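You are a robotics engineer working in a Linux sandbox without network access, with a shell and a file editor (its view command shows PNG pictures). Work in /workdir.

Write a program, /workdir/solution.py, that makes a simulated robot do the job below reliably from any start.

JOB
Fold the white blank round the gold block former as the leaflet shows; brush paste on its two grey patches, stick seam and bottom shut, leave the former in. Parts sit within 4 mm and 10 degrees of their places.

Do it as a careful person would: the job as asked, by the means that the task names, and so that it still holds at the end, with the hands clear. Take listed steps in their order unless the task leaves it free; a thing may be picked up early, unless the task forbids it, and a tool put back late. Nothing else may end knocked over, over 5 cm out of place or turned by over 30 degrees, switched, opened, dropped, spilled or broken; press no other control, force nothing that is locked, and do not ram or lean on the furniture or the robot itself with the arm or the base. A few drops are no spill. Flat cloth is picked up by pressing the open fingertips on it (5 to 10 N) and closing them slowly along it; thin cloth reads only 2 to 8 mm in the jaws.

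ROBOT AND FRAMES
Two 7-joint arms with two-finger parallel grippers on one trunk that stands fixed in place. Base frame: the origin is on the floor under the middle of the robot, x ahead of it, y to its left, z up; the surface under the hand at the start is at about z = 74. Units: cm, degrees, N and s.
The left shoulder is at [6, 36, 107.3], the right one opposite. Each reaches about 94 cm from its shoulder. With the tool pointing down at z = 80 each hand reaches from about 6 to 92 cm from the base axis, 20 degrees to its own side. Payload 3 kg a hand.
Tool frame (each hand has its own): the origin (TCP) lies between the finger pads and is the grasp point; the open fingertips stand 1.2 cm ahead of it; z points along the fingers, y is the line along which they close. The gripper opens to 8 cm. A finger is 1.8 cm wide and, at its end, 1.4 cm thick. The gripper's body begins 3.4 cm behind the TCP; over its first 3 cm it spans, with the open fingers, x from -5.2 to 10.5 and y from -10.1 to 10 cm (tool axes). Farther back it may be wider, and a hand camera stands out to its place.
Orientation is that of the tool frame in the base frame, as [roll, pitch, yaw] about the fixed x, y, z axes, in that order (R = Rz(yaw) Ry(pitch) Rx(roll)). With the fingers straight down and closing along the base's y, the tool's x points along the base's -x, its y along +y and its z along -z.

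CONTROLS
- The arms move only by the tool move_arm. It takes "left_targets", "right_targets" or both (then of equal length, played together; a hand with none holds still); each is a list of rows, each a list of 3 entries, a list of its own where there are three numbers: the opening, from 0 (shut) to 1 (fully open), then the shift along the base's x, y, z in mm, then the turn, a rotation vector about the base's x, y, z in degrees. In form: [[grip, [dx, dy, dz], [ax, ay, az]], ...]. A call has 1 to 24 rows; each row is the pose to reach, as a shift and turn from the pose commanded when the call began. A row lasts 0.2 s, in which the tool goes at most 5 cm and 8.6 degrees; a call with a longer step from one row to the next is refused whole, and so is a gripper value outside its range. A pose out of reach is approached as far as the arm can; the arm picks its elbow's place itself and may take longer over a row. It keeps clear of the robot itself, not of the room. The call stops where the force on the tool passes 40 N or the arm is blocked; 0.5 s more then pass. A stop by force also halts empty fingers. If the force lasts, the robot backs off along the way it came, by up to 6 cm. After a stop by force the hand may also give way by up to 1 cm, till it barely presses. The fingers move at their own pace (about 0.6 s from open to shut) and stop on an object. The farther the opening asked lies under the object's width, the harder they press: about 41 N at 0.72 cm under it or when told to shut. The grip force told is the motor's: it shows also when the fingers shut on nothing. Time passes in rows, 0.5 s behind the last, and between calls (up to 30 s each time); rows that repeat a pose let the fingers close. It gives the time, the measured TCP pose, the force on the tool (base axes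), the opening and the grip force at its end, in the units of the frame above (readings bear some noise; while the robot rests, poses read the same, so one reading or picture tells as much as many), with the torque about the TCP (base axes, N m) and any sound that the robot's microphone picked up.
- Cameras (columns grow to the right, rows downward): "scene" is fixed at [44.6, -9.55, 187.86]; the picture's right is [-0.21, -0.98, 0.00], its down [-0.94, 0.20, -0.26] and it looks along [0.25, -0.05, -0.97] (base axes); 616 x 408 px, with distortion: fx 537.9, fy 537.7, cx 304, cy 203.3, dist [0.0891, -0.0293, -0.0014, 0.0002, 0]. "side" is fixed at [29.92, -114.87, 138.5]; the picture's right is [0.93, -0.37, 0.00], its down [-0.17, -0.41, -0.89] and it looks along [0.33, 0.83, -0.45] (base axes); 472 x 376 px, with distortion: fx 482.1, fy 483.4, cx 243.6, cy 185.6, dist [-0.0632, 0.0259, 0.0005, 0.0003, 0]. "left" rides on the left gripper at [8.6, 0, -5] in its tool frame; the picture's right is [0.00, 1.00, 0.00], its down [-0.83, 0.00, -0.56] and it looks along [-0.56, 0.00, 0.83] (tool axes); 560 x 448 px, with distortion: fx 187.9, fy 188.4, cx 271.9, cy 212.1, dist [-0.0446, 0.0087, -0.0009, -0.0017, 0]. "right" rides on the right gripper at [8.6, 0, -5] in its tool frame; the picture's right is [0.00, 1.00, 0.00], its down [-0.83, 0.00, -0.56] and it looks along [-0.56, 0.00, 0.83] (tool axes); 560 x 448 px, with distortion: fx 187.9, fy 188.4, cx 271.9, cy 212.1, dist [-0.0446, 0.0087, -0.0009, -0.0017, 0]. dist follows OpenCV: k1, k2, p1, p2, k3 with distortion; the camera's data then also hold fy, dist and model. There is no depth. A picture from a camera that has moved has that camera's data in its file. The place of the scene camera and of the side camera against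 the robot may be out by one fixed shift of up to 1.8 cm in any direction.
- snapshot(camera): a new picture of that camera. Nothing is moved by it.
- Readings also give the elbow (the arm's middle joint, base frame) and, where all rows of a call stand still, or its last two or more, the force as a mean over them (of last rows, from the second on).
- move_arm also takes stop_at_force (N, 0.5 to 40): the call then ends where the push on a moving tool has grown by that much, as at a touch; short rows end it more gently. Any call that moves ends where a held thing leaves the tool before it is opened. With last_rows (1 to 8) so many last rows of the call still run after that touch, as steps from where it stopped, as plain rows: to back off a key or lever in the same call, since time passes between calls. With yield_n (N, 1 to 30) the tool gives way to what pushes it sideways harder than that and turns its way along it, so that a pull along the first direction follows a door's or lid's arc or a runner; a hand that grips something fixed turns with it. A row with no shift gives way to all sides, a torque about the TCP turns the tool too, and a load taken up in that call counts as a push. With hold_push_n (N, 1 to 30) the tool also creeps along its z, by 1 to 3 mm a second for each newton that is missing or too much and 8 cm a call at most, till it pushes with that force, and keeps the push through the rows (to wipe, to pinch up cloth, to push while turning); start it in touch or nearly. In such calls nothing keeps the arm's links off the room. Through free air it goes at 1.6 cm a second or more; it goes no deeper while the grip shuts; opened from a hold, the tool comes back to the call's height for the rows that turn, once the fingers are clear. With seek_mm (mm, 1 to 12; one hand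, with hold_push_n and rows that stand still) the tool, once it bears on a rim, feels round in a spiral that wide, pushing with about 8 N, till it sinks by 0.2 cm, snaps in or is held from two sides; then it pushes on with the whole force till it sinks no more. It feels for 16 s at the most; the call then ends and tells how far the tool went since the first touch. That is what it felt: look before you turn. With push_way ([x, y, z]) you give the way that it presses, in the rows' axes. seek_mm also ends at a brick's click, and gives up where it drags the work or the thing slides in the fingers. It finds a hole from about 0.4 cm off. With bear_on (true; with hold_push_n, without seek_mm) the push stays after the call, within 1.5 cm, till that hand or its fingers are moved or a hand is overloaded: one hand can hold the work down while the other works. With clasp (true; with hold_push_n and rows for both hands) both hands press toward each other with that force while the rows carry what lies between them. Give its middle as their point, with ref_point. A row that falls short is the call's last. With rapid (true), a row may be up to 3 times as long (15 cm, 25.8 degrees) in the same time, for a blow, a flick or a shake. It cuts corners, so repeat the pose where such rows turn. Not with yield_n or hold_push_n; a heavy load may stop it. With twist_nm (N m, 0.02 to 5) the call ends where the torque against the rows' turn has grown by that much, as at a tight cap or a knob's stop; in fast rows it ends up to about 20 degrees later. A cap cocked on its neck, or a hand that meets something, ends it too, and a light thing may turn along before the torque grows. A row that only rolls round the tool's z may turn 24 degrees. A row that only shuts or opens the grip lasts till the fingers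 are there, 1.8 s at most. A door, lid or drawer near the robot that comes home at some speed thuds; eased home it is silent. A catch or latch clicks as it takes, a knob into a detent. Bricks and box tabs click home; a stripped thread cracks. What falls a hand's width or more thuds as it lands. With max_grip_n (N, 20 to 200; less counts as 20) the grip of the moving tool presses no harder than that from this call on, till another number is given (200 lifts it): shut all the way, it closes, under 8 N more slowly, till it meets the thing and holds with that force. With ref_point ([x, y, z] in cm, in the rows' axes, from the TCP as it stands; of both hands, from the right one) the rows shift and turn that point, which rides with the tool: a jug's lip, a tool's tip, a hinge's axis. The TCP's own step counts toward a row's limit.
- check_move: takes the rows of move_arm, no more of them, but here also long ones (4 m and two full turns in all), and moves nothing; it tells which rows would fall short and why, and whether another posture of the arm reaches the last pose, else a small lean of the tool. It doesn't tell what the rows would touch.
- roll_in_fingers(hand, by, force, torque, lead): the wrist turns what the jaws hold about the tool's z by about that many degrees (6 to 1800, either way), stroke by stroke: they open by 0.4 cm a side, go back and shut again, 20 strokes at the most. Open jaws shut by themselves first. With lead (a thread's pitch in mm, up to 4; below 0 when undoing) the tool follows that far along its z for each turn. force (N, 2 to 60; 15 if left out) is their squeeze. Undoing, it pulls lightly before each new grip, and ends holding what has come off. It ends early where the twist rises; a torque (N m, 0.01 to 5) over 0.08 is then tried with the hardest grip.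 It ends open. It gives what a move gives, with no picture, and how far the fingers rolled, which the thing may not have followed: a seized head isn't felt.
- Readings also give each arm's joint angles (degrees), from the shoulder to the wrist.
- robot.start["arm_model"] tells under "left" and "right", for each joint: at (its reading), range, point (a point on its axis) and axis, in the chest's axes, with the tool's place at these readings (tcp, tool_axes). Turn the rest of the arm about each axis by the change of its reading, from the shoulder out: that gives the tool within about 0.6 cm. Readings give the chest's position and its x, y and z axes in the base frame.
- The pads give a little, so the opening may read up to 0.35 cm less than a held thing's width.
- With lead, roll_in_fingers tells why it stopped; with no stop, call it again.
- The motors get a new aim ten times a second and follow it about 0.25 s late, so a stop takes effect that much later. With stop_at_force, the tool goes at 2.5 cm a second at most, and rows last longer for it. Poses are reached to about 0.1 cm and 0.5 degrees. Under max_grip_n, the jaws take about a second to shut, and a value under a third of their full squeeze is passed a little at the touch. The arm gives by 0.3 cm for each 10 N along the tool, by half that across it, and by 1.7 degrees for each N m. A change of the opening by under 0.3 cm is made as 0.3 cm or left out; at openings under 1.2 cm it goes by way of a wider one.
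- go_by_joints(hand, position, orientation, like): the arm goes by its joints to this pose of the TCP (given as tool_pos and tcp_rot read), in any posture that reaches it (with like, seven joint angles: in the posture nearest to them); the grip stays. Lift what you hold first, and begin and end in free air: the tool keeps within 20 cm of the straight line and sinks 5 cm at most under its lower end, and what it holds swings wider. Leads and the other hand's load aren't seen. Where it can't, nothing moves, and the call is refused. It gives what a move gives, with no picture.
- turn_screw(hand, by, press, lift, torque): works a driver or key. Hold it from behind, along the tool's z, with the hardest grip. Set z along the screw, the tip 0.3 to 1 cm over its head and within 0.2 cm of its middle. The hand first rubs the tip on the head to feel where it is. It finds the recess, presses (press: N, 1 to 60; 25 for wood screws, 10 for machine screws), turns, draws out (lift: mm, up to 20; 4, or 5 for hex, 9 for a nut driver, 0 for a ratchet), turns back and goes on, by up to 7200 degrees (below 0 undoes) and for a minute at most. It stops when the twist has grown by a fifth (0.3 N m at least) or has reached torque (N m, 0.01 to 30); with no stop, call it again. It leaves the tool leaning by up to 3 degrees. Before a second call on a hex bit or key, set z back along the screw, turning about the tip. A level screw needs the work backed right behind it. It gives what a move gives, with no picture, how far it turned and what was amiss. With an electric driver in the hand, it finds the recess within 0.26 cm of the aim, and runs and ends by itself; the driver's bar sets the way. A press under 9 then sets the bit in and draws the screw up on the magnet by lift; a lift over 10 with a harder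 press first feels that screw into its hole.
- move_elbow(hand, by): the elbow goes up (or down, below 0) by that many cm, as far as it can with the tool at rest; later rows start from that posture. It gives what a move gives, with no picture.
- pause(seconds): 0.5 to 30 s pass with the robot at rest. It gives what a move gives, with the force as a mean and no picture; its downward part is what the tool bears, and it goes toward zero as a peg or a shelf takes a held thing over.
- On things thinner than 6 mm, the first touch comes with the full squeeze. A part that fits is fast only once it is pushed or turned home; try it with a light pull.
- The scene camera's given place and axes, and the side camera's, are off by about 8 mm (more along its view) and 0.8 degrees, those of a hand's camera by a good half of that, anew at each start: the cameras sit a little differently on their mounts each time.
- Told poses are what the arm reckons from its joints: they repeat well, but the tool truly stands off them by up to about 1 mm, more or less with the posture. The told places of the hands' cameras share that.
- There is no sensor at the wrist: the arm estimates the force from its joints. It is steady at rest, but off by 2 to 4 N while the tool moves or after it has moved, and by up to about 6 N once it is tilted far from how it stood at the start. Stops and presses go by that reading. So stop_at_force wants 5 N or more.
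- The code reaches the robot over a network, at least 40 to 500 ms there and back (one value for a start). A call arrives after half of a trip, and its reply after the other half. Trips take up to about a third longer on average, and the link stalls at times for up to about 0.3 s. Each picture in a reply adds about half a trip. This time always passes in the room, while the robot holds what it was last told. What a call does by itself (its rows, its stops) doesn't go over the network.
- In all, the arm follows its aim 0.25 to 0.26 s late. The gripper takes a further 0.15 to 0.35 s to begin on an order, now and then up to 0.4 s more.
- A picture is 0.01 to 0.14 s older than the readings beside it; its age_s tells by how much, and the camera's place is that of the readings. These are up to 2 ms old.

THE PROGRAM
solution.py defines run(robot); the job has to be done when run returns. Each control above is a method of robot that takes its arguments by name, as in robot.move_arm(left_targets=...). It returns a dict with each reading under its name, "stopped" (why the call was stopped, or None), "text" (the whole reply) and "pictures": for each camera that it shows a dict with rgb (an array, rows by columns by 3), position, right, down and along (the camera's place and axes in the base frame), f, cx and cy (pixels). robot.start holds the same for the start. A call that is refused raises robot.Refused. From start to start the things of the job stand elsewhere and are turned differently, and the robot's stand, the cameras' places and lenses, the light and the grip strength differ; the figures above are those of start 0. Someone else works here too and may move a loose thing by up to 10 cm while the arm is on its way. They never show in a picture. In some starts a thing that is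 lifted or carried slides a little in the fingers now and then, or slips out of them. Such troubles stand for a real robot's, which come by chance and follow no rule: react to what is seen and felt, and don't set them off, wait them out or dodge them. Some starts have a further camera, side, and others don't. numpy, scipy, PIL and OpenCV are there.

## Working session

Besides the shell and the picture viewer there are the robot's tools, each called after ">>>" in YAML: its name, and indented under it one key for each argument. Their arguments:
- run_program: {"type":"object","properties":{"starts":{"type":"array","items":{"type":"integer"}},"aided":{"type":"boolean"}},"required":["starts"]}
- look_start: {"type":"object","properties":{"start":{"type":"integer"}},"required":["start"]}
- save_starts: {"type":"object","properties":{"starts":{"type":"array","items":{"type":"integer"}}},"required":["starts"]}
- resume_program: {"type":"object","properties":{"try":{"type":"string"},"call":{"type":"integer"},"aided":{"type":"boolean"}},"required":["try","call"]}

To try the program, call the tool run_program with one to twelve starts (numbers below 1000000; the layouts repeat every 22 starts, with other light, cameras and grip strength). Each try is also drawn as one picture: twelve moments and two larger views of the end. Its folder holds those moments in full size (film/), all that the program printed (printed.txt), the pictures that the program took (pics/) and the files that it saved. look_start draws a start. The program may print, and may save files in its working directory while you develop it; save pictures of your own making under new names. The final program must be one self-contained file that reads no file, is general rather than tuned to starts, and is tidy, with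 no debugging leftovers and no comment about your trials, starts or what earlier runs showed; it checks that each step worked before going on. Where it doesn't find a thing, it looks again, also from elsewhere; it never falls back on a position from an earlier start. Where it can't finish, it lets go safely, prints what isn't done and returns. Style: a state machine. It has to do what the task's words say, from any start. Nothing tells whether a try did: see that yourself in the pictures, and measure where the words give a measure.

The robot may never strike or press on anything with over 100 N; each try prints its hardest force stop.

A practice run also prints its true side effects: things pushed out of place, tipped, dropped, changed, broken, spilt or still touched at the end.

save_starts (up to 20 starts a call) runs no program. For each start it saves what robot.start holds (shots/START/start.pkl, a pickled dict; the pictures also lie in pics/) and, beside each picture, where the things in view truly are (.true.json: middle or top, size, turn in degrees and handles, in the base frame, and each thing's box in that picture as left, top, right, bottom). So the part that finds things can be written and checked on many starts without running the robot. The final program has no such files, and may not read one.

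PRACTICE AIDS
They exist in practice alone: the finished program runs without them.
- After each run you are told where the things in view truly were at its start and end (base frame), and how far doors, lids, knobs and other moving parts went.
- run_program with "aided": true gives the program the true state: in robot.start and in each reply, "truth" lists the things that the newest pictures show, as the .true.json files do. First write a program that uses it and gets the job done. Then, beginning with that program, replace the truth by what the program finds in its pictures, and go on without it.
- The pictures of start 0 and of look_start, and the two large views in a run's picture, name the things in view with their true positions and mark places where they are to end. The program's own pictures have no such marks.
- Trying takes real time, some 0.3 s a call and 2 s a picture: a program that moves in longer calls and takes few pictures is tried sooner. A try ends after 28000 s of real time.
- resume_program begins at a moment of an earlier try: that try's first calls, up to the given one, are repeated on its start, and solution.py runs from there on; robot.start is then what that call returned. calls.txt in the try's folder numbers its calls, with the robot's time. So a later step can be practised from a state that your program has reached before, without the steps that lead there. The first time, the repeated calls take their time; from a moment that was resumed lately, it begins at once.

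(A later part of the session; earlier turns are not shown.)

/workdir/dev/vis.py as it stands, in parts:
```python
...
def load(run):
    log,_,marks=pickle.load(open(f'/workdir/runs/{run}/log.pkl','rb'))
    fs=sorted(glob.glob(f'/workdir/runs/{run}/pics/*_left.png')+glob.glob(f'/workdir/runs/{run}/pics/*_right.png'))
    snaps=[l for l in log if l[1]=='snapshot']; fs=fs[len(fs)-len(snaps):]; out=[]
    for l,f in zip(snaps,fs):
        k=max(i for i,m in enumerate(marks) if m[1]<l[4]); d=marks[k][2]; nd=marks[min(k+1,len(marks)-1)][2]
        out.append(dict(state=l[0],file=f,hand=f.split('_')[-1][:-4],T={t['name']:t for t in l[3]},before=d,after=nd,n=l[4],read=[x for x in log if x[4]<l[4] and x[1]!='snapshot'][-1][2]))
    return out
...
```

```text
truly, parts that move: white bag blank inner bottom flap turns from 90 (shut) to 0 (open) degrees: 21.5 at the start, 21.5 to 88.5 on the way, 88.5 at the end; white bag blank seam flap turns from 90 (shut) to 0 (open) degrees: 22 at the start, 22 to 90.8 on the way, 89.5 at the end; white bag blank left tuck turns from 90 (shut) to 0 (open) degrees: 24 at the start, 24 to 98.9 on the way, 88.5 at the end; white bag blank right tuck turns from 90 (shut) to 0 (open) degrees: 24 at the start, 24 to 105.4 on the way, 88.5 at the end; white bag blank outer bottom flap turns from 90 (shut) to 0 (open) degrees: 25.5 at the start, 22.7 to 87.7 on the way, 87.7 at the end; white bag blank left side turns from 90 (shut) to 0 (open) degrees: 11 at the start, 11 to 92.1 on the way, 90.3 at the end; white bag blank front turns from 90 (shut) to 0 (open) degrees: 8 at the start, 8 to 89.9 on the way, 89.5 at the end; white bag blank right side turns from 90 (shut) to 0 (open) degrees: 3.5 at the start, 2.1 to 91.3 on the way, 90.7 at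 the end
check_paste t=197 {paste [1.   0.84]} err[-0.02 -0.09  0.01] FinW[ 0.1  10.43  0.  ] 
inspect t=360 {push 0.13 age 163.0; outer 0.84; home 0.05} err[-0.03 -0.07  0.19] FinW[-0.14 10.33  0.  ] 
The bag is folded and stuck, with the former in it.

start 78: the program ran to its end; ended at 4266 s after 995 calls; force stops 0; side effects: none; picture: runs/055_start78/film.png
truly, at the start (base frame, cm): white bag blank middle [68.1, -11.8, 74.0], turned -150.0 degrees; gold block former middle [71.4, 14.0, 76.6], turned -133.0 degrees; white bag blank front middle [54.8, -19.7, 75.4], turned to 8.1 degrees (shut 90.0, open 0.0); white bag blank inner bottom flap middle [50.0, -11.3, 76.0], turned to 21.5 degrees (shut 90.0, open 0.0); white bag blank right side middle [61.5, -15.9, 74.2], turned to 3.6 degrees (shut 90.0, open 0.0); white bag blank right tuck middle [56.8, -7.8, 74.8], turned to 24.0 degrees (shut 90.0, open 0.0); paste pot brush middle [70.5, -39.3, 80.8], turned -115.0 degrees; white bag blank outer bottom flap middle [63.1, -3.4, 74.9], turned to 25.5 degrees (shut 90.0, open 0.0); paste pot middle [70.5, -39.3, 77.1], turned -115.0 degrees; press board middle [60.8, 44.2, 74.8], turned -90.0 degrees; white bag blank left side middle [74.8, -8.0, 74.6], turned to 11.0 degrees (shut 90.0, open 0.0); white bag blank left tuck middle [70.0, 0.0, 75.2], turned to 24.0 degrees (shut 90.0, open 0.0); blue banded bundle middle [74.5, 36.2, 75.1], turned -90.0 degrees; white bag blank seam flap middle [78.3, -6.4, 75.9], turned to 22.0 degrees (shut 90.0, open 0.0); red banded bundle middle [74.5, 44.2, 75.1], turned -90.0 degrees
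truly, at the end (base frame, cm): white bag blank middle [47.9, -0.9, 74.0], turned 91.0 degrees; gold block former middle [45.7, -1.0, 76.7], turned 90.0 degrees; press board middle [60.8, 44.2, 74.8], turned -90.0 degrees
truly, parts that move: white bag blank front turns from 90 (shut) to 0 (open) degrees: 8.1 at the start, -0 to 8.1 on the way, 4.3 at the end; white bag blank inner bottom flap turns from 90 (shut) to 0 (open) degrees: 21.5 at the start, 21.5 to 21.5 on the way, 21.5 at the end; white bag blank right side turns from 90 (shut) to 0 (open) degrees: 3.6 at the start, 0 to 3.6 on the way, 2.3 at the end; white bag blank right tuck turns from 90 (shut) to 0 (open) degrees: 24 at the start, 24 to 24 on the way, 24 at the end; white bag blank outer bottom flap turns from 90 (shut) to 0 (open) degrees: 25.5 at the start, 17.7 to 25.5 on the way, 17.7 at the end; white bag blank left side turns from 90 (shut) to 0 (open) degrees: 11 at the start, 11 to 11 on the way, 11 at the end; white bag blank left tuck turns from 90 (shut) to 0 (open) degrees: 24 at the start, 24 to 24 on the way, 24 at the end; white bag blank seam flap turns from 90 (shut) to 0 (open) degrees: 22 at the start, 22 to 22 on the way, 22 at the end
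e t=134 {held 0.94 72 [0.16 0.14]} err[-0.06 -0.13 -0.22] FinW[-0.06 10.33 -1.  ] f=8 ibf=22 ls=11 lt=24 obf=26 rs=4 rt=24 sf=22
find_brush t=186 {brush [43.8  16.28 76.36] 11.98 14.95} true [43.2, 16.3, 76.2] 104
find_brush t=234 {brush [ 47.93 -20.57  76.21] 449.55 14.5} true [47.9, -21.0, 76.1] 103
check_paste t=268 {paste [0.32 0.  ]} err[-0.07 -0.13 -0.13] FinW[-0.06 10.33 -1.  ] 
   INJECT stroke 10 [49.67 18.08 84.7 ]
stroke: injected drop
stroke t=295 {held 0.94 68 [0.18 0.14]} err[-0.07 -0.13 -0.13] FinW[-0.06 10.33 -1.  ] f=5 ibf=22 ls=11 lt=24 obf=26 rs=2 rt=24 sf=22
find_brush t=316 {brush [43.24 17.35 76.33] 359.9 16.11} true [42.7, 17.4, 76.2] 104
find_brush t=364 {brush [ 48.  -21.6  76.2] 449.63 14.45} true [47.9, -22.1, 76.1] 103
check_paste t=400 {paste [0.28 0.  ]} err[-0.06 -0.09 -0.09] FinW[-0.06 10.33 -1.  ] 
check_paste t=564 {paste [0.32 0.84]} err[-0.08 -0.1  -0.08] FinW[-0.06 10.33 -1.  ] 
check_paste t=614 {paste [0.28 0.84]} err[-0.06 -0.11 -0.07] FinW[-0.06 10.33 -1.  ] 
check_paste t=977 {paste [0.28 0.88]} err[-0.06 -0.12 -0.08] FinW[-0.06 10.33 -1.  ] 
check_paste t=1025 {paste [0.28 0.88]} err[-0.08 -0.13 -0.1 ] FinW[-0.06 10.33 -1.  ] 
check_paste t=1389 {paste [0.32 0.88]} err[-0.06 -0.1  -0.1 ] FinW[-0.06 10.33 -1.  ] 
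check_paste t=1438 {paste [0.32 0.88]} err[-0.07 -0.11 -0.1 ] FinW[-0.06 10.33 -1.  ] 
check_paste t=1806 {paste [0.28 0.88]} err[-0.1  -0.12 -0.08] FinW[-0.06 10.33 -1.  ] 
check_paste t=1855 {paste [0.32 0.88]} err[-0.1  -0.1  -0.09] FinW[-0.06 10.33 -1.  ] 
check_paste t=2221 {paste [0.28 0.88]} err[-0.08 -0.11 -0.08] FinW[-0.06 10.33 -1.  ] 
check_paste t=2268 {paste [0.28 0.88]} err[-0.08 -0.12 -0.11] FinW[-0.06 10.33 -1.  ] 
check_paste t=2635 {paste [0.32 0.88]} err[-0.07 -0.1  -0.11] FinW[-0.06 10.33 -1.  ] 
check_paste t=2683 {paste [0.32 0.88]} err[-0.07 -0.1  -0.1 ] FinW[-0.06 10.33 -1.  ] 
check_paste t=3050 {paste [0.28 0.88]} err[-0.07 -0.09 -0.09] FinW[-0.06 10.33 -1.  ] 
check_paste t=3098 {paste [0.32 0.88]} err[-0.07 -0.1  -0.09] FinW[-0.06 10.33 -1.  ] 
check_paste t=3464 {paste [0.32 0.88]} err[-0.05 -0.1  -0.08] FinW[-0.06 10.33 -1.  ] 
check_paste t=3513 {paste [0.32 0.88]} err[-0.06 -0.12 -0.08] FinW[-0.06 10.33 -1.  ] 
check_paste t=3880 {paste [0.28 0.88]} err[-0.08 -0.12 -0.11] FinW[-0.06 10.33 -1.  ] 
check_paste t=3931 {paste [0.32 0.88]} err[-0.1  -0.09 -0.09] FinW[-0.06 10.33 -1.  ] 
Not done: pasting the patches, sticking the seam, sticking the bottom, putting the brush back

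start 79: the program ran to its end; ended at 3947 s after 1131 calls; force stops 0; side effects: none; picture: runs/055_start79/film.png
truly, at the start (base frame, cm): white bag blank middle [59.6, -24.4, 74.0], turned 98.0 degrees; gold block former middle [62.9, 4.1, 76.6], turned 72.0 degrees; paste pot brush middle [53.7, -49.6, 80.8], turned -118.0 degrees; white bag blank seam flap middle [60.8, -35.9, 75.9], turned to 22.0 degrees (shut 90.0, open 0.0); white bag blank left side middle [60.6, -32.1, 74.6], turned to 11.0 degrees (shut 90.0, open 0.0); paste pot middle [53.7, -49.6, 77.1], turned -118.0 degrees; wing nut middle [74.6, 23.9, 76.0], turned 0.0 degrees; blue banded bundle middle [64.5, 26.2, 75.1], turned -90.0 degrees; white bag blank inner bottom flap middle [66.9, -7.8, 76.0], turned to 21.5 degrees (shut 90.0, open 0.0); white bag blank left tuck middle [69.8, -30.6, 75.2], turned to 24.0 degrees (shut 90.0, open 0.0); wing nut middle [74.6, 30.9, 76.0], turned 0.0 degrees; white bag blank outer bottom flap middle [69.3, -23.0, 74.9], turned to 25.5 degrees (shut 90.0, open 0.0); white bag blank front middle [57.3, -9.1, 75.4], turned to 8.1 degrees (shut 90.0, open 0.0); white bag blank right side middle [58.3, -16.7, 74.2], turned to 3.6 degrees (shut 90.0, open 0.0); red banded bundle middle [64.5, 34.2, 75.1], turned -90.0 degrees; parts rail middle [74.6, 33.7, 75.2], turned -90.0 degrees
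truly, at the end (base frame, cm): white bag blank middle [45.8, -2.7, 74.0], turned 92.0 degrees; gold block former middle [43.5, -2.8, 76.7], turned 91.0 degrees; paste pot middle [53.3, -50.2, 77.1], turned -118.0 degrees; press board middle [50.8, 34.2, 74.8], turned -90.0 degrees; top board middle [50.8, 59.2, 75.1], turned -90.0 degrees; white bag blank seam flap middle [45.7, -14.2, 76.0], turned to 24.5 degrees (shut 90.0, open 0.0)
truly, parts that move: white bag blank seam flap turns from 90 (shut) to 0 (open) degrees: 22 at the start, 22 to 24.5 on the way, 24.5 at the end; white bag blank left side turns from 90 (shut) to 0 (open) degrees: 11 at the start, 11 to 12.2 on the way, 12.2 at the end; white bag blank inner bottom flap turns from 90 (shut) to 0 (open) degrees: 21.5 at the start, 21.5 to 21.5 on the way, 21.5 at the end; white bag blank left tuck turns from 90 (shut) to 0 (open) degrees: 24 at the start, 24 to 24 on the way, 24 at the end; white bag blank outer bottom flap turns from 90 (shut) to 0 (open) degrees: 25.5 at the start, 0.1 to 25.5 on the way, 0.5 at the end; white bag blank front turns from 90 (shut) to 0 (open) degrees: 8.1 at the start, -0 to 8.1 on the way, 4.5 at the end; white bag blank right side turns from 90 (shut) to 0 (open) degrees: 3.6 at the start, 0 to 3.6 on the way, 2.3 at the end; white bag blank right tuck turns from 90 (shut) to 0 (open) degrees: 24 at the start, 24 to 24 on the way, 24 at the end
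ded pose is now the measured one']
dip: the move ended early: stopped in row 12 (right hand): the held thing left the tool; the commanded pose is now the measured one
find_brush t=1757 {brush [ 51.6  -40.02  76.16] 459.86 13.99} true [51.8, -40.5, 76.1] 103
find_brush t=1803 {brush [ 51.22 -32.21  76.06] 360.54 14.06} true [50.9, -32.2, 76.1] 103
check_paste t=1842 {paste [0.12 0.92]} err[-0.08 -0.   -0.18] FinW[-0.02 10.43 -1.  ] 
check_paste t=2114 {paste [0.12 0.88]} err[-0.08  0.02 -0.18] FinW[-0.02 10.43 -1.  ] 
check_paste t=2163 {paste [0.12 0.92]} err[-0.09 -0.01 -0.2 ] FinW[-0.02 10.43 -1.  ] 
   TEXT 760 ['stopped in row 8 (right hand): the held thing left the tool; the commanded pose is now the measured one']
stroke: the move ended early: stopped in row 8 (right hand): the held thing left the tool; the commanded pose is now the measured one
find_brush t=2487 true [53.3, -49.6, 81.1] 7
check_paste t=2492 {paste [0.12 0.92]} err[-0.07  0.   -0.2 ] FinW[-0.02 10.43 -1.  ] 
check_paste t=2562 {paste [0.44 0.92]} err[-0.08 -0.02 -0.15] FinW[-0.02 10.43 -1.  ] 
   TEXT 817 ['stopped in row 16 (right hand): the held thing left the tool; the commanded pose is now the measured one']
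dip: the move ended early: stopped in row 16 (right hand): the held thing left the tool; the commanded pose is now the measured one
find_brush t=2619 {brush [ 69.89 -41.65  76.11] 448.33 14.23} true [69.9, -42.2, 76.1] 103
find_brush t=2670 {brush [ 63.4  -35.69  76.17] 314.89 14.56} true [63.2, -35.4, 76.1] 103
check_paste t=2710 {paste [0.44 0.92]} err[-0.11  0.04 -0.16] FinW[-0.02 10.43 -1.  ] 
   TEXT 904 ['heard: thud', 'stopped in row 13 (right hand): the held thing left the tool; the commanded pose is now the measured one']
stroke: the move ended early: stopped in row 13 (right hand): the held thing left the tool; the commanded pose is now the measured one
find_brush t=2967 {brush [ 54.64 -24.84  76.08] 256.62 14.26} true [54.8, -24.4, 76.1] 103
find_brush t=3018 {brush [ 55.76 -24.47  76.03] 451.21 14.33} true [55.9, -24.9, 76.1] 103
check_paste t=3054 {paste [0.48 0.92]} err[-0.09 -0.02 -0.13] FinW[-0.02 10.43 -1.  ] 
check_paste t=3126 {paste [0.44 0.88]} err[-0.12  0.02 -0.22] FinW[-0.02 10.43 -1.  ] 
check_paste t=3537 {paste [0.48 0.88]} err[-0.13  0.01 -0.24] FinW[-0.02 10.43 -1.  ] 
check_paste t=3584 {paste [0.44 0.88]} err[-0.11  0.01 -0.22] FinW[-0.02 10.43 -1.  ] 
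Not done: pasting the patches, sticking the seam, sticking the bottom, putting the brush back

start 80: the program ran to its end; ended at 954 s after 326 calls; force stops 0; side effects: none; picture: runs/055_start80/film.png
truly, at the start (base frame, cm): white bag blank middle [61.2, -22.4, 74.0], turned 170.0 degrees; gold block former middle [62.0, 4.2, 76.6], turned -9.0 degrees; white bag blank front middle [46.0, -19.8, 75.4], turned to 8.1 degrees (shut 90.0, open 0.0); white bag blank right side middle [53.5, -21.2, 74.2], turned to 3.6 degrees (shut 90.0, open 0.0); paste pot brush middle [66.7, -55.7, 80.8], turned -125.0 degrees; white bag blank inner bottom flap middle [47.8, -10.2, 76.0], turned to 21.5 degrees (shut 90.0, open 0.0); paste pot middle [66.7, -55.7, 77.1], turned -125.0 degrees; white bag blank right tuck middle [55.3, -12.0, 74.8], turned to 24.0 degrees (shut 90.0, open 0.0); white bag blank left side middle [68.8, -23.9, 74.6], turned to 11.0 degrees (shut 90.0, open 0.0); white bag blank seam flap middle [72.5, -24.9, 75.9], turned to 22.0 degrees (shut 90.0, open 0.0); white bag blank outer bottom flap middle [62.9, -12.7, 74.9], turned to 25.5 degrees (shut 90.0, open 0.0); white bag blank left tuck middle [70.3, -14.7, 75.2], turned to 24.0 degrees (shut 90.0, open 0.0); press board middle [60.8, 29.2, 74.8], turned -90.0 degrees; blue banded bundle middle [74.5, 21.2, 75.1], turned -90.0 degrees; leaflet middle [90.1, -32.0, 87.3], turned -74.0 degrees
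truly, at the end (base frame, cm): white bag blank middle [45.4, -4.7, 74.0], turned 88.0 degrees; gold block former middle [43.2, -4.6, 76.7], turned 88.0 degrees; top board middle [60.8, 54.2, 75.1], turned -90.0 degrees; white bag blank seam flap middle [44.8, -8.2, 79.5], turned to 89.0 degrees (shut 90.0, open 0.0)
truly, parts that move: white bag blank front turns from 90 (shut) to 0 (open) degrees: 8.1 at the start, 8 to 89.8 on the way, 89.8 at the end; white bag blank right side turns from 90 (shut) to 0 (open) degrees: 3.6 at the start, 2.3 to 91.3 on the way, 90.5 at the end; white bag blank inner bottom flap turns from 90 (shut) to 0 (open) degrees: 21.5 at the start, 21.5 to 88.6 on the way, 88.6 at the end; white bag blank right tuck turns from 90 (shut) to 0 (open) degrees: 24 at the start, 24 to 97.5 on the way, 88.5 at the end; white bag blank left side turns from 90 (shut) to 0 (open) degrees: 11 at the start, 11 to 90.8 on the way, 90.8 at the end; white bag blank seam flap turns from 90 (shut) to 0 (open) degrees: 22 at the start, 22 to 92 on the way, 89 at the end; white bag blank outer bottom flap turns from 90 (shut) to 0 (open) degrees: 25.5 at the start, 18.5 to 87.9 on the way, 87.9 at the end; white bag blank left tuck turns from 90 (shut) to 0 (open) degrees: 24 at the start, 24 to 93.7 on the way, 88.5 at the end
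   INJECT stroke 21 [52.83  9.72 91.19]
   TEXT 66 ['heard: thud, thud', 'stopped in row 14 (right hand): the held thing left the tool; the commanded pose is now the measured one']
stroke: injected drop
find_brush t=166 {brush [ 58.68 -19.85  76.31] 289.96 15.3} true [58.4, -19.4, 76.1] 103
   TEXT 82 ['heard: thud']
find_brush t=224 {brush [ 56.39 -24.51  76.18] 495.41 13.31} true [56.6, -24.8, 76.1] 103
check_paste t=265 {paste [0. 0.]} err[ 0.02 -0.13 -0.03] FinW[-0.04 10.43  0.  ] 
   INJECT stroke 7 [56.56 -5.37 83.9 ]
stroke: injected drop
stroke t=326 {held 0.92 72 [0.18 0.17]} err[ 0.02 -0.13 -0.03] FinW[-0.04 10.43  0.  ] f=8 ibf=22 ls=13 lt=26 obf=26 rs=2 rt=24 sf=22
find_brush t=385 {brush [54.93 -4.87 80.12] 222.33 77.51} true [54.9, -4.9, 80.4] 10
   TEXT 174 ['stopped in row 3 (left hand): the held thing left the tool; the commanded pose is now the measured one']
move_brush: the move ended early: stopped in row 3 (left hand): the held thing left the tool; the commanded pose is now the measured one
find_brush t=447 {brush [64.77 -5.1  76.23] 186.64 13.85} true [65.2, -5.1, 76.1] 103
find_brush t=504 {brush [ 63.75 -24.48  76.21] 405.75 14.0} true [63.4, -24.8, 76.1] 103
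check_paste t=545 {paste [1.  0.8]} err[-0.05 -0.05 -0.22] FinW[-0.04 10.43  0.  ] 
check_paste t=767 {paste [1.   0.88]} err[-0.07 -0.08 -0.21] FinW[-0.04 10.43  0.  ] 
inspect t=949 {push -0.03 age 183.0; outer 0.9; home -0.04} err[ 0.07 -0.11  0.44] FinW[ 0.02 10.33  0.  ] 
The bag is folded and stuck, with the former in it.

start 81: the program ran to its end; ended at 4417 s after 965 calls; force stops 0; side effects: none; picture: runs/055_start81/film.png
truly, at the start (base frame, cm): white bag blank middle [70.3, -13.4, 74.0], turned -159.0 degrees; gold block former middle [76.3, 16.2, 76.6], turned 94.0 degrees; paste pot brush middle [73.3, -32.8, 80.8], turned -97.0 degrees; paste pot middle [73.3, -32.8, 77.1], turned -97.0 degrees; white bag blank front middle [55.9, -19.0, 75.4], turned to 8.1 degrees (shut 90.0, open 0.0); white bag blank right side middle [63.1, -16.4, 74.2], turned to 3.6 degrees (shut 90.0, open 0.0); white bag blank inner bottom flap middle [52.5, -9.9, 76.0], turned to 21.5 degrees (shut 90.0, open 0.0); white bag blank right tuck middle [59.8, -7.6, 74.8], turned to 24.0 degrees (shut 90.0, open 0.0); white bag blank left side middle [77.6, -10.8, 74.6], turned to 11.0 degrees (shut 90.0, open 0.0); white bag blank outer bottom flap middle [66.8, -4.3, 74.9], turned to 25.5 degrees (shut 90.0, open 0.0); white bag blank seam flap middle [81.3, -9.8, 75.9], turned to 22.0 degrees (shut 90.0, open 0.0); white bag blank left tuck middle [74.1, -2.1, 75.2], turned to 24.0 degrees (shut 90.0, open 0.0); leaflet middle [98.0, -14.3, 87.3], turned -95.0 degrees; medium former middle [89.2, -62.5, 94.9], turned -90.0 degrees; blue banded bundle middle [79.5, 36.2, 75.1], turned -90.0 degrees; press board middle [65.8, 44.2, 74.8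], turned -90.0 degrees
truly, at the end (base frame, cm): white bag blank middle [47.8, 1.0, 74.0], turned 90.0 degrees; gold block former middle [45.6, 1.0, 76.7], turned 90.0 degrees
truly, parts that move: white bag blank front turns from 90 (shut) to 0 (open) degrees: 8.1 at the start, 0 to 8.1 on the way, 4.4 at the end; white bag blank right side turns from 90 (shut) to 0 (open) degrees: 3.6 at the start, 0 to 3.6 on the way, 2.4 at the end; white bag blank inner bottom flap turns from 90 (shut) to 0 (open) degrees: 21.5 at the start, 21.5 to 21.5 on the way, 21.5 at the end; white bag blank right tuck turns from 90 (shut) to 0 (open) degrees: 24 at the start, 24 to 24 on the way, 24 at the end; white bag blank left side turns from 90 (shut) to 0 (open) degrees: 11 at the start, 11 to 11 on the way, 11 at the end; white bag blank outer bottom flap turns from 90 (shut) to 0 (open) degrees: 25.5 at the start, 22.6 to 25.5 on the way, 22.7 at the end; white bag blank seam flap turns from 90 (shut) to 0 (open) degrees: 22 at the start, 22 to 22 on the way, 22 at the end; white bag blank left tuck turns from 90 (shut) to 0 (open) degrees: 24 at the start, 24 to 24 on the way, 24 at the end
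   INJECT stroke 8 [50.73 20.04 84.7 ]
stroke: injected drop
stroke t=132 {held 0.95 74 [0.07 0.07]} err[0.07 0.08 0.35] FinW[-0.   10.33  0.  ] f=8 ibf=22 ls=11 lt=24 obf=26 rs=4 rt=24 sf=22
find_brush t=156 {brush [43.48 17.25 76.38] 11.73 16.19} true [43.1, 17.2, 76.2] 104
   TEXT 88 ['heard: thud']
find_brush t=207 {brush [71.99 -4.38 76.22] 451.08 14.73} true [72.1, -4.9, 76.1] 103
   INJECT dip 3 [ 73.4  -33.08  83.88]
dip: injected drop
dip t=232 {held 1.0 4 [0.31 0.29]} err[0.07 0.08 0.35] FinW[-0.   10.33  0.  ] ibf=22 ls=11 lt=24 obf=26 rs=2 rt=24 sf=22
find_brush t=238 true [73.3, -32.7, 80.8] 0
check_paste t=245 {paste [0.2 0. ]} err[0.04 0.14 0.31] FinW[-0.   10.33  0.  ] 
check_paste t=313 {paste [0.2  0.84]} err[0.01 0.1  0.31] FinW[-0.   10.33  0.  ] 
check_paste t=725 {paste [0.2  0.88]} err[0.04 0.12 0.32] FinW[-0.   10.33  0.  ] 
check_paste t=772 {paste [0.2  0.88]} err[0.04 0.11 0.3 ] FinW[-0.   10.33  0.  ] 
check_paste t=1138 {paste [0.2  0.88]} err[0.04 0.09 0.33] FinW[-0.   10.33  0.  ] 
check_paste t=1188 {paste [0.2  0.92]} err[0.05 0.09 0.32] FinW[-0.   10.33  0.  ] 
check_paste t=1554 {paste [0.2  0.88]} err[0.01 0.13 0.32] FinW[-0.   10.33  0.  ] 
check_paste t=1605 {paste [0.2  0.88]} err[0.05 0.11 0.3 ] FinW[-0.   10.33  0.  ] 
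check_paste t=1975 {paste [0.2  0.88]} err[0.03 0.11 0.31] FinW[-0.   10.33  0.  ] 
check_paste t=2024 {paste [0.2  0.88]} err[0.03 0.08 0.33] FinW[-0.   10.33  0.  ] 
check_paste t=2381 {paste [0.2  0.92]} err[0.03 0.09 0.33] FinW[-0.   10.33  0.  ] 
check_paste t=2432 {paste [0.2  0.92]} err[0.02 0.15 0.3 ] FinW[-0.   10.33  0.  ] 
check_paste t=2798 {paste [0.2  0.92]} err[0.02 0.11 0.28] FinW[-0.   10.33  0.  ] 
check_paste t=2847 {paste [0.2  0.92]} err[0.03 0.09 0.3 ] FinW[-0.   10.33  0.  ] 
check_paste t=3218 {paste [0.2  0.96]} err[0.04 0.11 0.29] FinW[-0.   10.33  0.  ] 
check_paste t=3268 {paste [0.2  0.92]} err[0.04 0.11 0.33] FinW[-0.   10.33  0.  ] 
check_paste t=3632 {paste [0.2  0.96]} err[0.07 0.13 0.33] FinW[-0.   10.33  0.  ] 
check_paste t=3682 {paste [0.2  0.96]} err[0.04 0.1  0.34] FinW[-0.   10.33  0.  ] 
check_paste t=4045 {paste [0.2  0.92]} err[0.03 0.11 0.32] FinW[-0.   10.33  0.  ] 
check_paste t=4094 {paste [0.2  0.96]} err[0.01 0.11 0.33] FinW[-0.   10.33  0.  ] 
Not done: pasting the patches, sticking the seam, sticking the bottom, putting the brush back

start 82: the program ran to its end; ended at 320 s after 126 calls; force stops 0; side effects: none; picture: runs/055_start82/film.png
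truly, at the start (base frame, cm): white bag blank middle [65.1, -13.5, 74.0], turned 87.0 degrees; gold block former middle [55.8, 17.5, 76.6], turned -86.0 degrees; blue banded bundle middle [69.5, 36.2, 75.1], turned -90.0 degrees; paste pot brush middle [57.6, -31.4, 80.8], turned -61.0 degrees; press board middle [55.8, 44.2, 74.8], turned -90.0 degrees; red banded bundle middle [69.5, 44.2, 75.1], turned -90.0 degrees; wing nut middle [79.6, 33.9, 76.0], turned 0.0 degrees; paste pot middle [57.6, -31.4, 77.1], turned -61.0 degrees; white bag blank front middle [65.8, 2.0, 75.4], turned to 8.1 degrees (shut 90.0, open 0.0); wing nut middle [79.6, 40.9, 76.0], turned 0.0 degrees; white bag blank seam flap middle [64.1, -25.0, 75.9], turned to 22.0 degrees (shut 90.0, open 0.0); white bag blank left side middle [64.6, -21.2, 74.6], turned to 11.0 degrees (shut 90.0, open 0.0); parts rail middle [79.6, 43.7, 75.2], turned -90.0 degrees; white bag blank inner bottom flap middle [75.5, 1.4, 76.0], turned to 21.5 degrees (shut 90.0, open 0.0); green banded bundle middle [69.5, 52.2, 75.1], turned -90.0 degrees; washer middle [79.6, 47.7, 75.9], turned -90.0 degrees
truly, at the end (base frame, cm): white bag blank middle [47.7, 2.1, 74.0], turned 89.0 degrees; gold block former middle [45.5, 2.1, 76.7], turned 89.0 degrees; paste pot brush middle [57.6, -31.5, 80.8], turned -58.0 degrees; press board middle [55.8, 44.2, 74.8], turned -90.0 degrees; paste pot middle [57.6, -31.4, 77.1], turned -61.0 degrees
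truly, parts that move: white bag blank front turns from 90 (shut) to 0 (open) degrees: 8.1 at the start, 8 to 89.2 on the way, 89.2 at the end; white bag blank seam flap turns from 90 (shut) to 0 (open) degrees: 22 at the start, 22 to 91.9 on the way, 89.6 at the end; white bag blank left side turns from 90 (shut) to 0 (open) degrees: 11 at the start, 11 to 90.6 on the way, 90.1 at the end; white bag blank inner bottom flap turns from 90 (shut) to 0 (open) degrees: 21.5 at the start, 21.5 to 89.4 on the way, 89.4 at the end; white bag blank left tuck turns from 90 (shut) to 0 (open) degrees: 24 at the start, 24 to 100.5 on the way, 89 at the end; white bag blank right side turns from 90 (shut) to 0 (open) degrees: 3.6 at the start, 2.2 to 91.3 on the way, 91 at the end; white bag blank outer bottom flap turns from 90 (shut) to 0 (open) degrees: 25.5 at the start, 22.7 to 89.9 on the way, 89.9 at the end; white bag blank right tuck turns from 90 (shut) to 0 (open) degrees: 24 at the start, 24 to 101.7 on the way, 89 at the end
check_paste t=146 {paste [1.   0.84]} err[0.05 0.04 0.32] FinW[-0.   10.33  0.  ] 
inspect t=315 {push -0.1 age 169.6; outer 0.97; home 0.13} err[ 0.   -0.01  0.08] FinW[-0.04 10.33  0.  ] 
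The bag is folded and stuck, with the former in it.

start 83: the program ran to its end; ended at 3204 s after 1250 calls; force stops 1, the hardest at 88 N; side effects: none; picture: runs/055_start83/film.png
truly, at the start (base frame, cm): white bag blank middle [70.1, -24.3, 74.0], turned -58.0 degrees; gold block former middle [73.2, 11.8, 76.6], turned 18.0 degrees; paste pot brush middle [64.0, -42.3, 80.8], turned -106.0 degrees; press board middle [65.8, 39.2, 74.8], turned -90.0 degrees; blue banded bundle middle [79.5, 31.2, 75.1], turned -90.0 degrees; paste pot middle [64.0, -42.3, 77.1], turned -106.0 degrees; white bag blank outer bottom flap middle [61.8, -29.5, 74.9], turned to 25.5 degrees (shut 90.0, open 0.0); white bag blank left tuck middle [58.2, -22.8, 75.2], turned to 24.0 degrees (shut 90.0, open 0.0); white bag blank seam flap middle [64.3, -14.2, 75.9], turned to 22.0 degrees (shut 90.0, open 0.0); white bag blank right tuck middle [66.4, -35.7, 74.8], turned to 24.0 degrees (shut 90.0, open 0.0); white bag blank inner bottom flap middle [70.2, -42.4, 76.0], turned to 21.5 degrees (shut 90.0, open 0.0); red banded bundle middle [79.5, 39.2, 75.1], turned -90.0 degrees; white bag blank left side middle [66.1, -17.7, 74.6], turned to 11.0 degrees (shut 90.0, open 0.0); wing nut middle [89.6, 28.9, 76.0], turned 0.0 degrees; white bag blank right side middle [74.4, -30.8, 74.2], turned to 3.6 degrees (shut 90.0, open 0.0)
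truly, at the end (base frame, cm): white bag blank middle [47.8, -1.0, 74.0], turned 89.0 degrees; gold block former middle [45.7, -1.0, 76.7], turned 89.0 degrees; paste pot brush middle [64.1, -41.8, 80.8], turned -120.0 degrees; paste pot middle [64.1, -41.7, 77.1], turned -108.0 degrees
truly, parts that move: white bag blank outer bottom flap turns from 90 (shut) to 0 (open) degrees: 25.5 at the start, 18.6 to 89.2 on the way, 89.2 at the end; white bag blank left tuck turns from 90 (shut) to 0 (open) degrees: 24 at the start, 10.6 to 100.1 on the way, 88.8 at the end; white bag blank seam flap turns from 90 (shut) to 0 (open) degrees: 22 at the start, 22 to 92 on the way, 88.2 at the end; white bag blank right tuck turns from 90 (shut) to 0 (open) degrees: 24 at the start, 24 to 105.2 on the way, 88.8 at the end; white bag blank inner bottom flap turns from 90 (shut) to 0 (open) degrees: 21.5 at the start, 21.5 to 89.1 on the way, 89.1 at the end; white bag blank left side turns from 90 (shut) to 0 (open) degrees: 11 at the start, 7.5 to 91.5 on the way, 90.1 at the end; white bag blank right side turns from 90 (shut) to 0 (open) degrees: 3.6 at the start, 2.1 to 91.3 on the way, 91.2 at the end; white bag blank front turns from 90 (shut) to 0 (open) degrees: 8.1 at the start, 7.8 to 89.3 on the way, 88.5 at the end

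find_brush t=1844 {brush [ 60.76 -16.44  76.05] 494.44 12.68} true [61.1, -17.0, 76.1] 103
check_paste t=1882 {paste [1.   0.48]} err[ 0.06 -0.07 -0.13] FinW[-0.1  10.23  0.  ] 
   TEXT 812 ['heard: thud', 'stopped in row 15 (right hand): the held thing left the tool; the commanded pose is now the measured one']
stroke: the move ended early: stopped in row 15 (right hand): the held thing left the tool; the commanded pose is now the measured one
find_brush t=1954 {brush [ 55.94 -18.04  76.22] 284.39 14.46} true [55.8, -17.7, 76.1] 103
   TEXT 829 ['heard: thud', 'stopped in row 18 (right hand): the held thing left the tool; the commanded pose is now the measured one']
move_brush: the move ended early: stopped in row 18 (right hand): the held thing left the tool; the commanded pose is now the measured one
find_brush t=2052 {brush [ 59.38 -16.06  76.36] 208.67 14.53} true [59.8, -16.0, 76.1] 103
find_brush t=2122 {brush [ 60.08 -16.24  75.87] 494.76 11.69} true [60.4, -16.9, 76.1] 103
check_paste t=2161 {paste [1.   0.56]} err[ 0.1  -0.    0.32] FinW[-0.1  10.23  1.  ] 
   TEXT 935 ['heard: thud', 'stopped in row 17 (right hand): the held thing left the tool; the commanded pose is now the measured one']
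stroke: the move ended early: stopped in row 17 (right hand): the held thing left the tool; the commanded pose is now the measured one
find_brush t=2344 {brush [ 58.54 -10.18  76.27] 284.81 10.44} true [58.5, -9.8, 76.1] 100
find_brush t=2418 {brush [ 60.55 -16.29  76.06] 495.46 12.25} true [60.9, -16.8, 76.1] 103
check_paste: the blank is not to be seen
check_paste t=2458 err[ -5.04  -0.82 -16.68] FinW[-0.27  9.99  0.  ] 
   TEXT 1054 ['stopped in row 13 (right hand): the held thing left the tool; the commanded pose is now the measured one']
stroke: the move ended early: stopped in row 13 (right hand): the held thing left the tool; the commanded pose is now the measured one
find_brush: the brush is not to be seen
find_brush t=2772 true [75.7, -6.3, 76.1] 103
find_brush t=2842 {brush [76.27 -6.06 76.14] 367.19 12.21} true [75.7, -6.3, 76.1] 103
find_brush t=2898 {brush [76.01 -8.73 76.35] 448.79 14.98} true [76.0, -9.3, 76.1] 103
check_paste t=2937 {paste [1.   0.56]} err[ 0.04 -0.05 -0.1 ] FinW[ 0.1  10.33  0.  ] 
check_paste t=3016 {paste [1.   0.88]} err[ 0.02 -0.06 -0.06] FinW[ 0.1  10.33  0.  ] 
inspect t=3199 {push -0.02 age 183.8; outer 0.92; home 0.07} err[ 0.11 -0.14  0.39] FinW[-0.04 10.23  0.  ] 
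The bag is folded and stuck, with the former in it.

start 84: the program ran to its end; ended at 336 s after 137 calls; force stops 0; side effects: none; picture: runs/055_start84/film.png
truly, at the start (base frame, cm): white bag blank middle [71.5, -18.6, 74.0], turned -166.0 degrees; gold block former middle [58.6, 8.2, 76.6], turned 96.0 degrees; blue banded bundle middle [79.5, 31.2, 75.1], turned -90.0 degrees; press board middle [65.8, 39.2, 74.8], turned -90.0 degrees; white bag blank outer bottom flap middle [69.1, -9.1, 74.9], turned to 25.5 degrees (shut 90.0, open 0.0); red banded bundle middle [79.5, 39.2, 75.1], turned -90.0 degrees; wing nut middle [89.6, 28.9, 76.0], turned 0.0 degrees; white bag blank left tuck middle [76.6, -7.8, 75.2], turned to 24.0 degrees (shut 90.0, open 0.0); white bag blank front middle [56.5, -22.4, 75.4], turned to 8.1 degrees (shut 90.0, open 0.0); white bag blank right tuck middle [61.8, -11.5, 74.8], turned to 24.0 degrees (shut 90.0, open 0.0); paste pot brush middle [76.8, -44.2, 80.8], turned -114.0 degrees; wing nut middle [89.6, 35.9, 76.0], turned 0.0 degrees; white bag blank inner bottom flap middle [54.2, -13.0, 76.0], turned to 21.5 degrees (shut 90.0, open 0.0); white bag blank right side middle [63.9, -20.6, 74.2], turned to 3.6 degrees (shut 90.0, open 0.0); parts rail middle [89.6, 38.7, 75.2], turned -90.0 degrees; green banded bundle middle [79.5, 47.2, 75.1], turned -90.0 degrees
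truly, at the end (base frame, cm): white bag blank middle [47.7, -0.9, 74.0], turned 89.0 degrees; gold block former middle [45.5, -0.9, 76.7], turned 89.0 degrees
truly, parts that move: white bag blank outer bottom flap turns from 90 (shut) to 0 (open) degrees: 25.5 at the start, 22.7 to 88.8 on the way, 88.8 at the end; white bag blank left tuck turns from 90 (shut) to 0 (open) degrees: 24 at the start, 24 to 94.4 on the way, 88.7 at the end; white bag blank front turns from 90 (shut) to 0 (open) degrees: 8.1 at the start, 8 to 89 on the way, 88.9 at the end; white bag blank right tuck turns from 90 (shut) to 0 (open) degrees: 24 at the start, 24 to 99 on the way, 88.7 at the end; white bag blank inner bottom flap turns from 90 (shut) to 0 (open) degrees: 21.5 at the start, 21.5 to 88.9 on the way, 88.9 at the end; white bag blank right side turns from 90 (shut) to 0 (open) degrees: 3.6 at the start, 2.3 to 91.3 on the way, 91.1 at the end; white bag blank left side turns from 90 (shut) to 0 (open) degrees: 11 at the start, 11 to 90.9 on the way, 90 at the end; white bag blank seam flap turns from 90 (shut) to 0 (open) degrees: 22 at the start, 22 to 92 on the way, 89.2 at the end
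check_paste t=166 {paste [1.  0.8]} err[-0.23 -0.02 -0.73] FinW[ 0.04 10.43  0.  ] 
inspect t=331 {push 0.03 age 166.6; outer 0.9; home 0.03} err[-0.13 -0.07 -0.23] FinW[-0.04 10.33  0.  ] 
The bag is folded and stuck, with the former in it.
```

```bash
cd /workdir; grep -v "left the tool" runs/055_start83/printed.txt | cut -c1-150 | head -50; grep -c "ended early.*left the tool" runs/055_start83/printed.txt; python3 - <<'E'
import pickle,numpy as np
np.set_printoptions(precision=1,suppress=True,linewidth=200)
log,_,marks=pickle.load(open('/workdir/runs/055_start83/log.pkl','rb'))
for i,(st,k,r,T,n) in enumerate(log):
    if r.get('stopped') and 'left the tool' not in r['stopped'] and not 'grown' in r['stopped']:
        print(n,st,r['time'],r['stopped'][:150])
E
```

```text
   INJECT stroke 6 [ 63.47 -36.19  91.  ]
   TEXT 68 ['heard: thud']
stroke: injected drop
find_brush: the brush is not to be seen
find_brush t=240 true [62.9, -27.2, 76.1] 103
find_brush t=266 {brush [ 62.93 -27.49  76.17] 274.49 13.24} true [62.9, -27.2, 76.1] 103
find_brush: the brush is not to be seen
find_brush t=380 true [65.0, -23.8, 76.1] 103
find_brush: the brush is not to be seen
find_brush t=466 true [65.0, -23.8, 76.1] 103
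find_brush: the brush is not to be seen
find_brush t=551 true [65.0, -23.8, 76.1] 103
find_brush: the brush is not to be seen
find_brush t=636 true [65.0, -23.8, 76.1] 103
find_brush: the brush is not to be seen
find_brush t=721 true [65.0, -23.8, 76.1] 103
find_brush: the brush is not to be seen
find_brush t=808 true [65.0, -23.8, 76.1] 103
find_brush: the brush is not to be seen
find_brush t=893 true [65.0, -23.8, 76.1] 103
find_brush: the brush is not to be seen
find_brush t=980 true [65.0, -23.8, 76.1] 103
find_brush: the brush is not to be seen
find_brush t=1066 true [65.0, -23.8, 76.1] 103
find_brush: the brush is not to be seen
find_brush t=1153 true [65.0, -23.8, 76.1] 103
find_brush t=1178 {brush [ 64.55 -23.67  76.12] 180.35 13.87} true [65.0, -23.8, 76.1] 103
check_paste t=1222 {paste [0. 0.]} err[ 0.08 -0.09 -0.13] FinW[-0.1  10.13  0.  ] 
   INJECT stroke 5 [58.72 -1.72 83.9 ]
stroke: injected drop
stroke t=1278 {held 0.97 72 [0.15 0.12]} err[ 0.08 -0.09 -0.13] FinW[-0.1  10.13  0.  ] f=8 ibf=22 ls=11 lt=24 obf=26 rs=2 rt=24 sf=22
find_brush t=1336 {brush [57.49 -1.44 80.23] 221.57 74.28} true [57.5, -1.6, 80.5] 14
find_brush t=1398 {brush [67.63 -7.92 76.23] 361.29 15.06} true [67.2, -8.1, 76.1] 103
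   TEXT 630 ['stopped in row 1 (right hand): the force on the tool passed its limit at 88 N (the readings are from after the stop); the commanded pose
move_brush: the move ended early: stopped in row 1 (right hand): the force on the tool passed its limit at 88 N (the readings are from after the stop)
find_brush t=1444 {brush [67.03 -7.86 76.27] 361.39 15.43} true [66.6, -8.0, 76.1] 103
find_brush t=1496 {brush [ 68.54 -11.75  76.15] 180.7 13.91} true [69.0, -11.9, 76.1] 103
check_paste t=1538 {paste [1.   0.52]} err[ 0.06 -0.04 -0.21] FinW[-0.1  10.13  0.  ] 
find_brush t=1684 {brush [ 59.26 -11.29  76.11] 299.58 -16.33} true [59.1, -11.0, 76.3] 73
find_brush: the brush is not to be seen
find_brush t=1804 true [61.1, -17.0, 76.1] 103
find_brush t=1844 {brush [ 60.76 -16.44  76.05] 494.44 12.68} true [61.1, -17.0, 76.1] 103
check_paste t=1882 {paste [1.   0.48]} err[ 0.06 -0.07 -0.13] FinW[-0.1  10.23  0.  ] 
find_brush t=1954 {brush [ 55.94 -18.04  76.22] 284.39 14.46} true [55.8, -17.7, 76.1] 103
find_brush t=2052 {brush [ 59.38 -16.06  76.36] 208.67 14.53} true [59.8, -16.0, 76.1] 103
find_brush t=2122 {brush [ 60.08 -16.24  75.87] 494.76 11.69} true [60.4, -16.9, 76.1] 103
check_paste t=2161 {paste [1.   0.56]} err[ 0.1  -0.    0.32] FinW[-0.1  10.23  1.  ] 
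find_brush t=2344 {brush [ 58.54 -10.18  76.27] 284.81 10.44} true [58.5, -9.8, 76.1] 100
find_brush t=2418 {brush [ 60.55 -16.29  76.06] 495.46 12.25} true [60.9, -16.8, 76.1] 103
check_paste: the blank is not to be seen
5
36 relay 81.8 stopped in row 9 (left hand): the force on the tool changed by as much as was asked; the commanded pose now lies on the row's line, as far along as th
51 seat 116.0 stopped in row 9 (right hand): the force on the tool changed by as much as was asked; the commanded pose now lies on the row's line, as far along as t
126 move_brush 291.3 stopped in row 9 (right hand): the force on the tool changed by as much as was asked; the commanded pose now lies on the row's line, as far along as t
550 dip 1208.8 stopped in row 15 (right hand): the force on the tool changed by as much as was asked; the commanded pose now lies on the row's line, as far along as 
613 move_brush 1366.4 stopped in row 10 (left hand): the force on the tool changed by as much as was asked; the commanded pose now lies on the row's line, as far along as t
630 move_brush 1411.8 stopped in row 1 (right hand): the force on the tool passed its limit at 88 N (the readings are from after the stop); the commanded pose is now the me
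631 retreat 1413.2 stopped in row 2 (right hand): the force on the tool changed by as much as was asked; the commanded pose now lies on the row's line, as far along as t
870 move_brush 2079.3 stopped in row 8 (right hand): the force on the tool changed by as much as was asked; the commanded pose now lies on the row's line, as far along as t
955 move_brush 2375.2 stopped in row 8 (right hand): the force on the tool changed by as much as was asked; the commanded pose now lies on the row's line, as far along as t
1027 seat 2538.2 stopped in row 10 (right hand): the force on the tool changed by as much as was asked; the commanded pose now lies on the row's line, as far along as 
1240 press_bottom 3175.9 stopped in row 7 (left hand): the force on the tool changed by as much as was asked; the commanded pose now lies on the row's line, as far along as th
```

```bash
cd /workdir; ls; ls src bak dev; wc -l src/*.py
```

```text
bak
build.sh
dev
pics
runs
shots
solution.py
src
start0
bak:
src_042
src_047
src_051
src_gap
x_test2.py
x_test_drop.py
x_test_drop2.py
x_test_nogap.py
x_trace.py

dev:
base0.py
base1.py
base2.py
dabs.py
e1.py
ed.py
geo0.py
kin.py
lg.py
mont.py
off.py
old_solution.py
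res.py
shape.py
shape2.py
sites.py
steps2.py
t1.py
t2.py
t3.py
t4.py
t5.py
t6.py
t7.py
t8.py
tb.py
tl.py
tp.py
tpot.py
ts.py
util.py
vis.py

src:
a_geometry.py
b_models.py
c_vision.py
d_arms.py
e_layout.py
f_job.py
g_paste.py
h_fold.py
x_test.py
y_main.py
z_debug.py
  108 src/a_geometry.py
  129 src/b_models.py
  311 src/c_vision.py
  202 src/d_arms.py
  223 src/e_layout.py
  313 src/f_job.py
  194 src/g_paste.py
  236 src/h_fold.py
   20 src/x_test.py
    4 src/y_main.py
   64 src/z_debug.py
 1804 total
```

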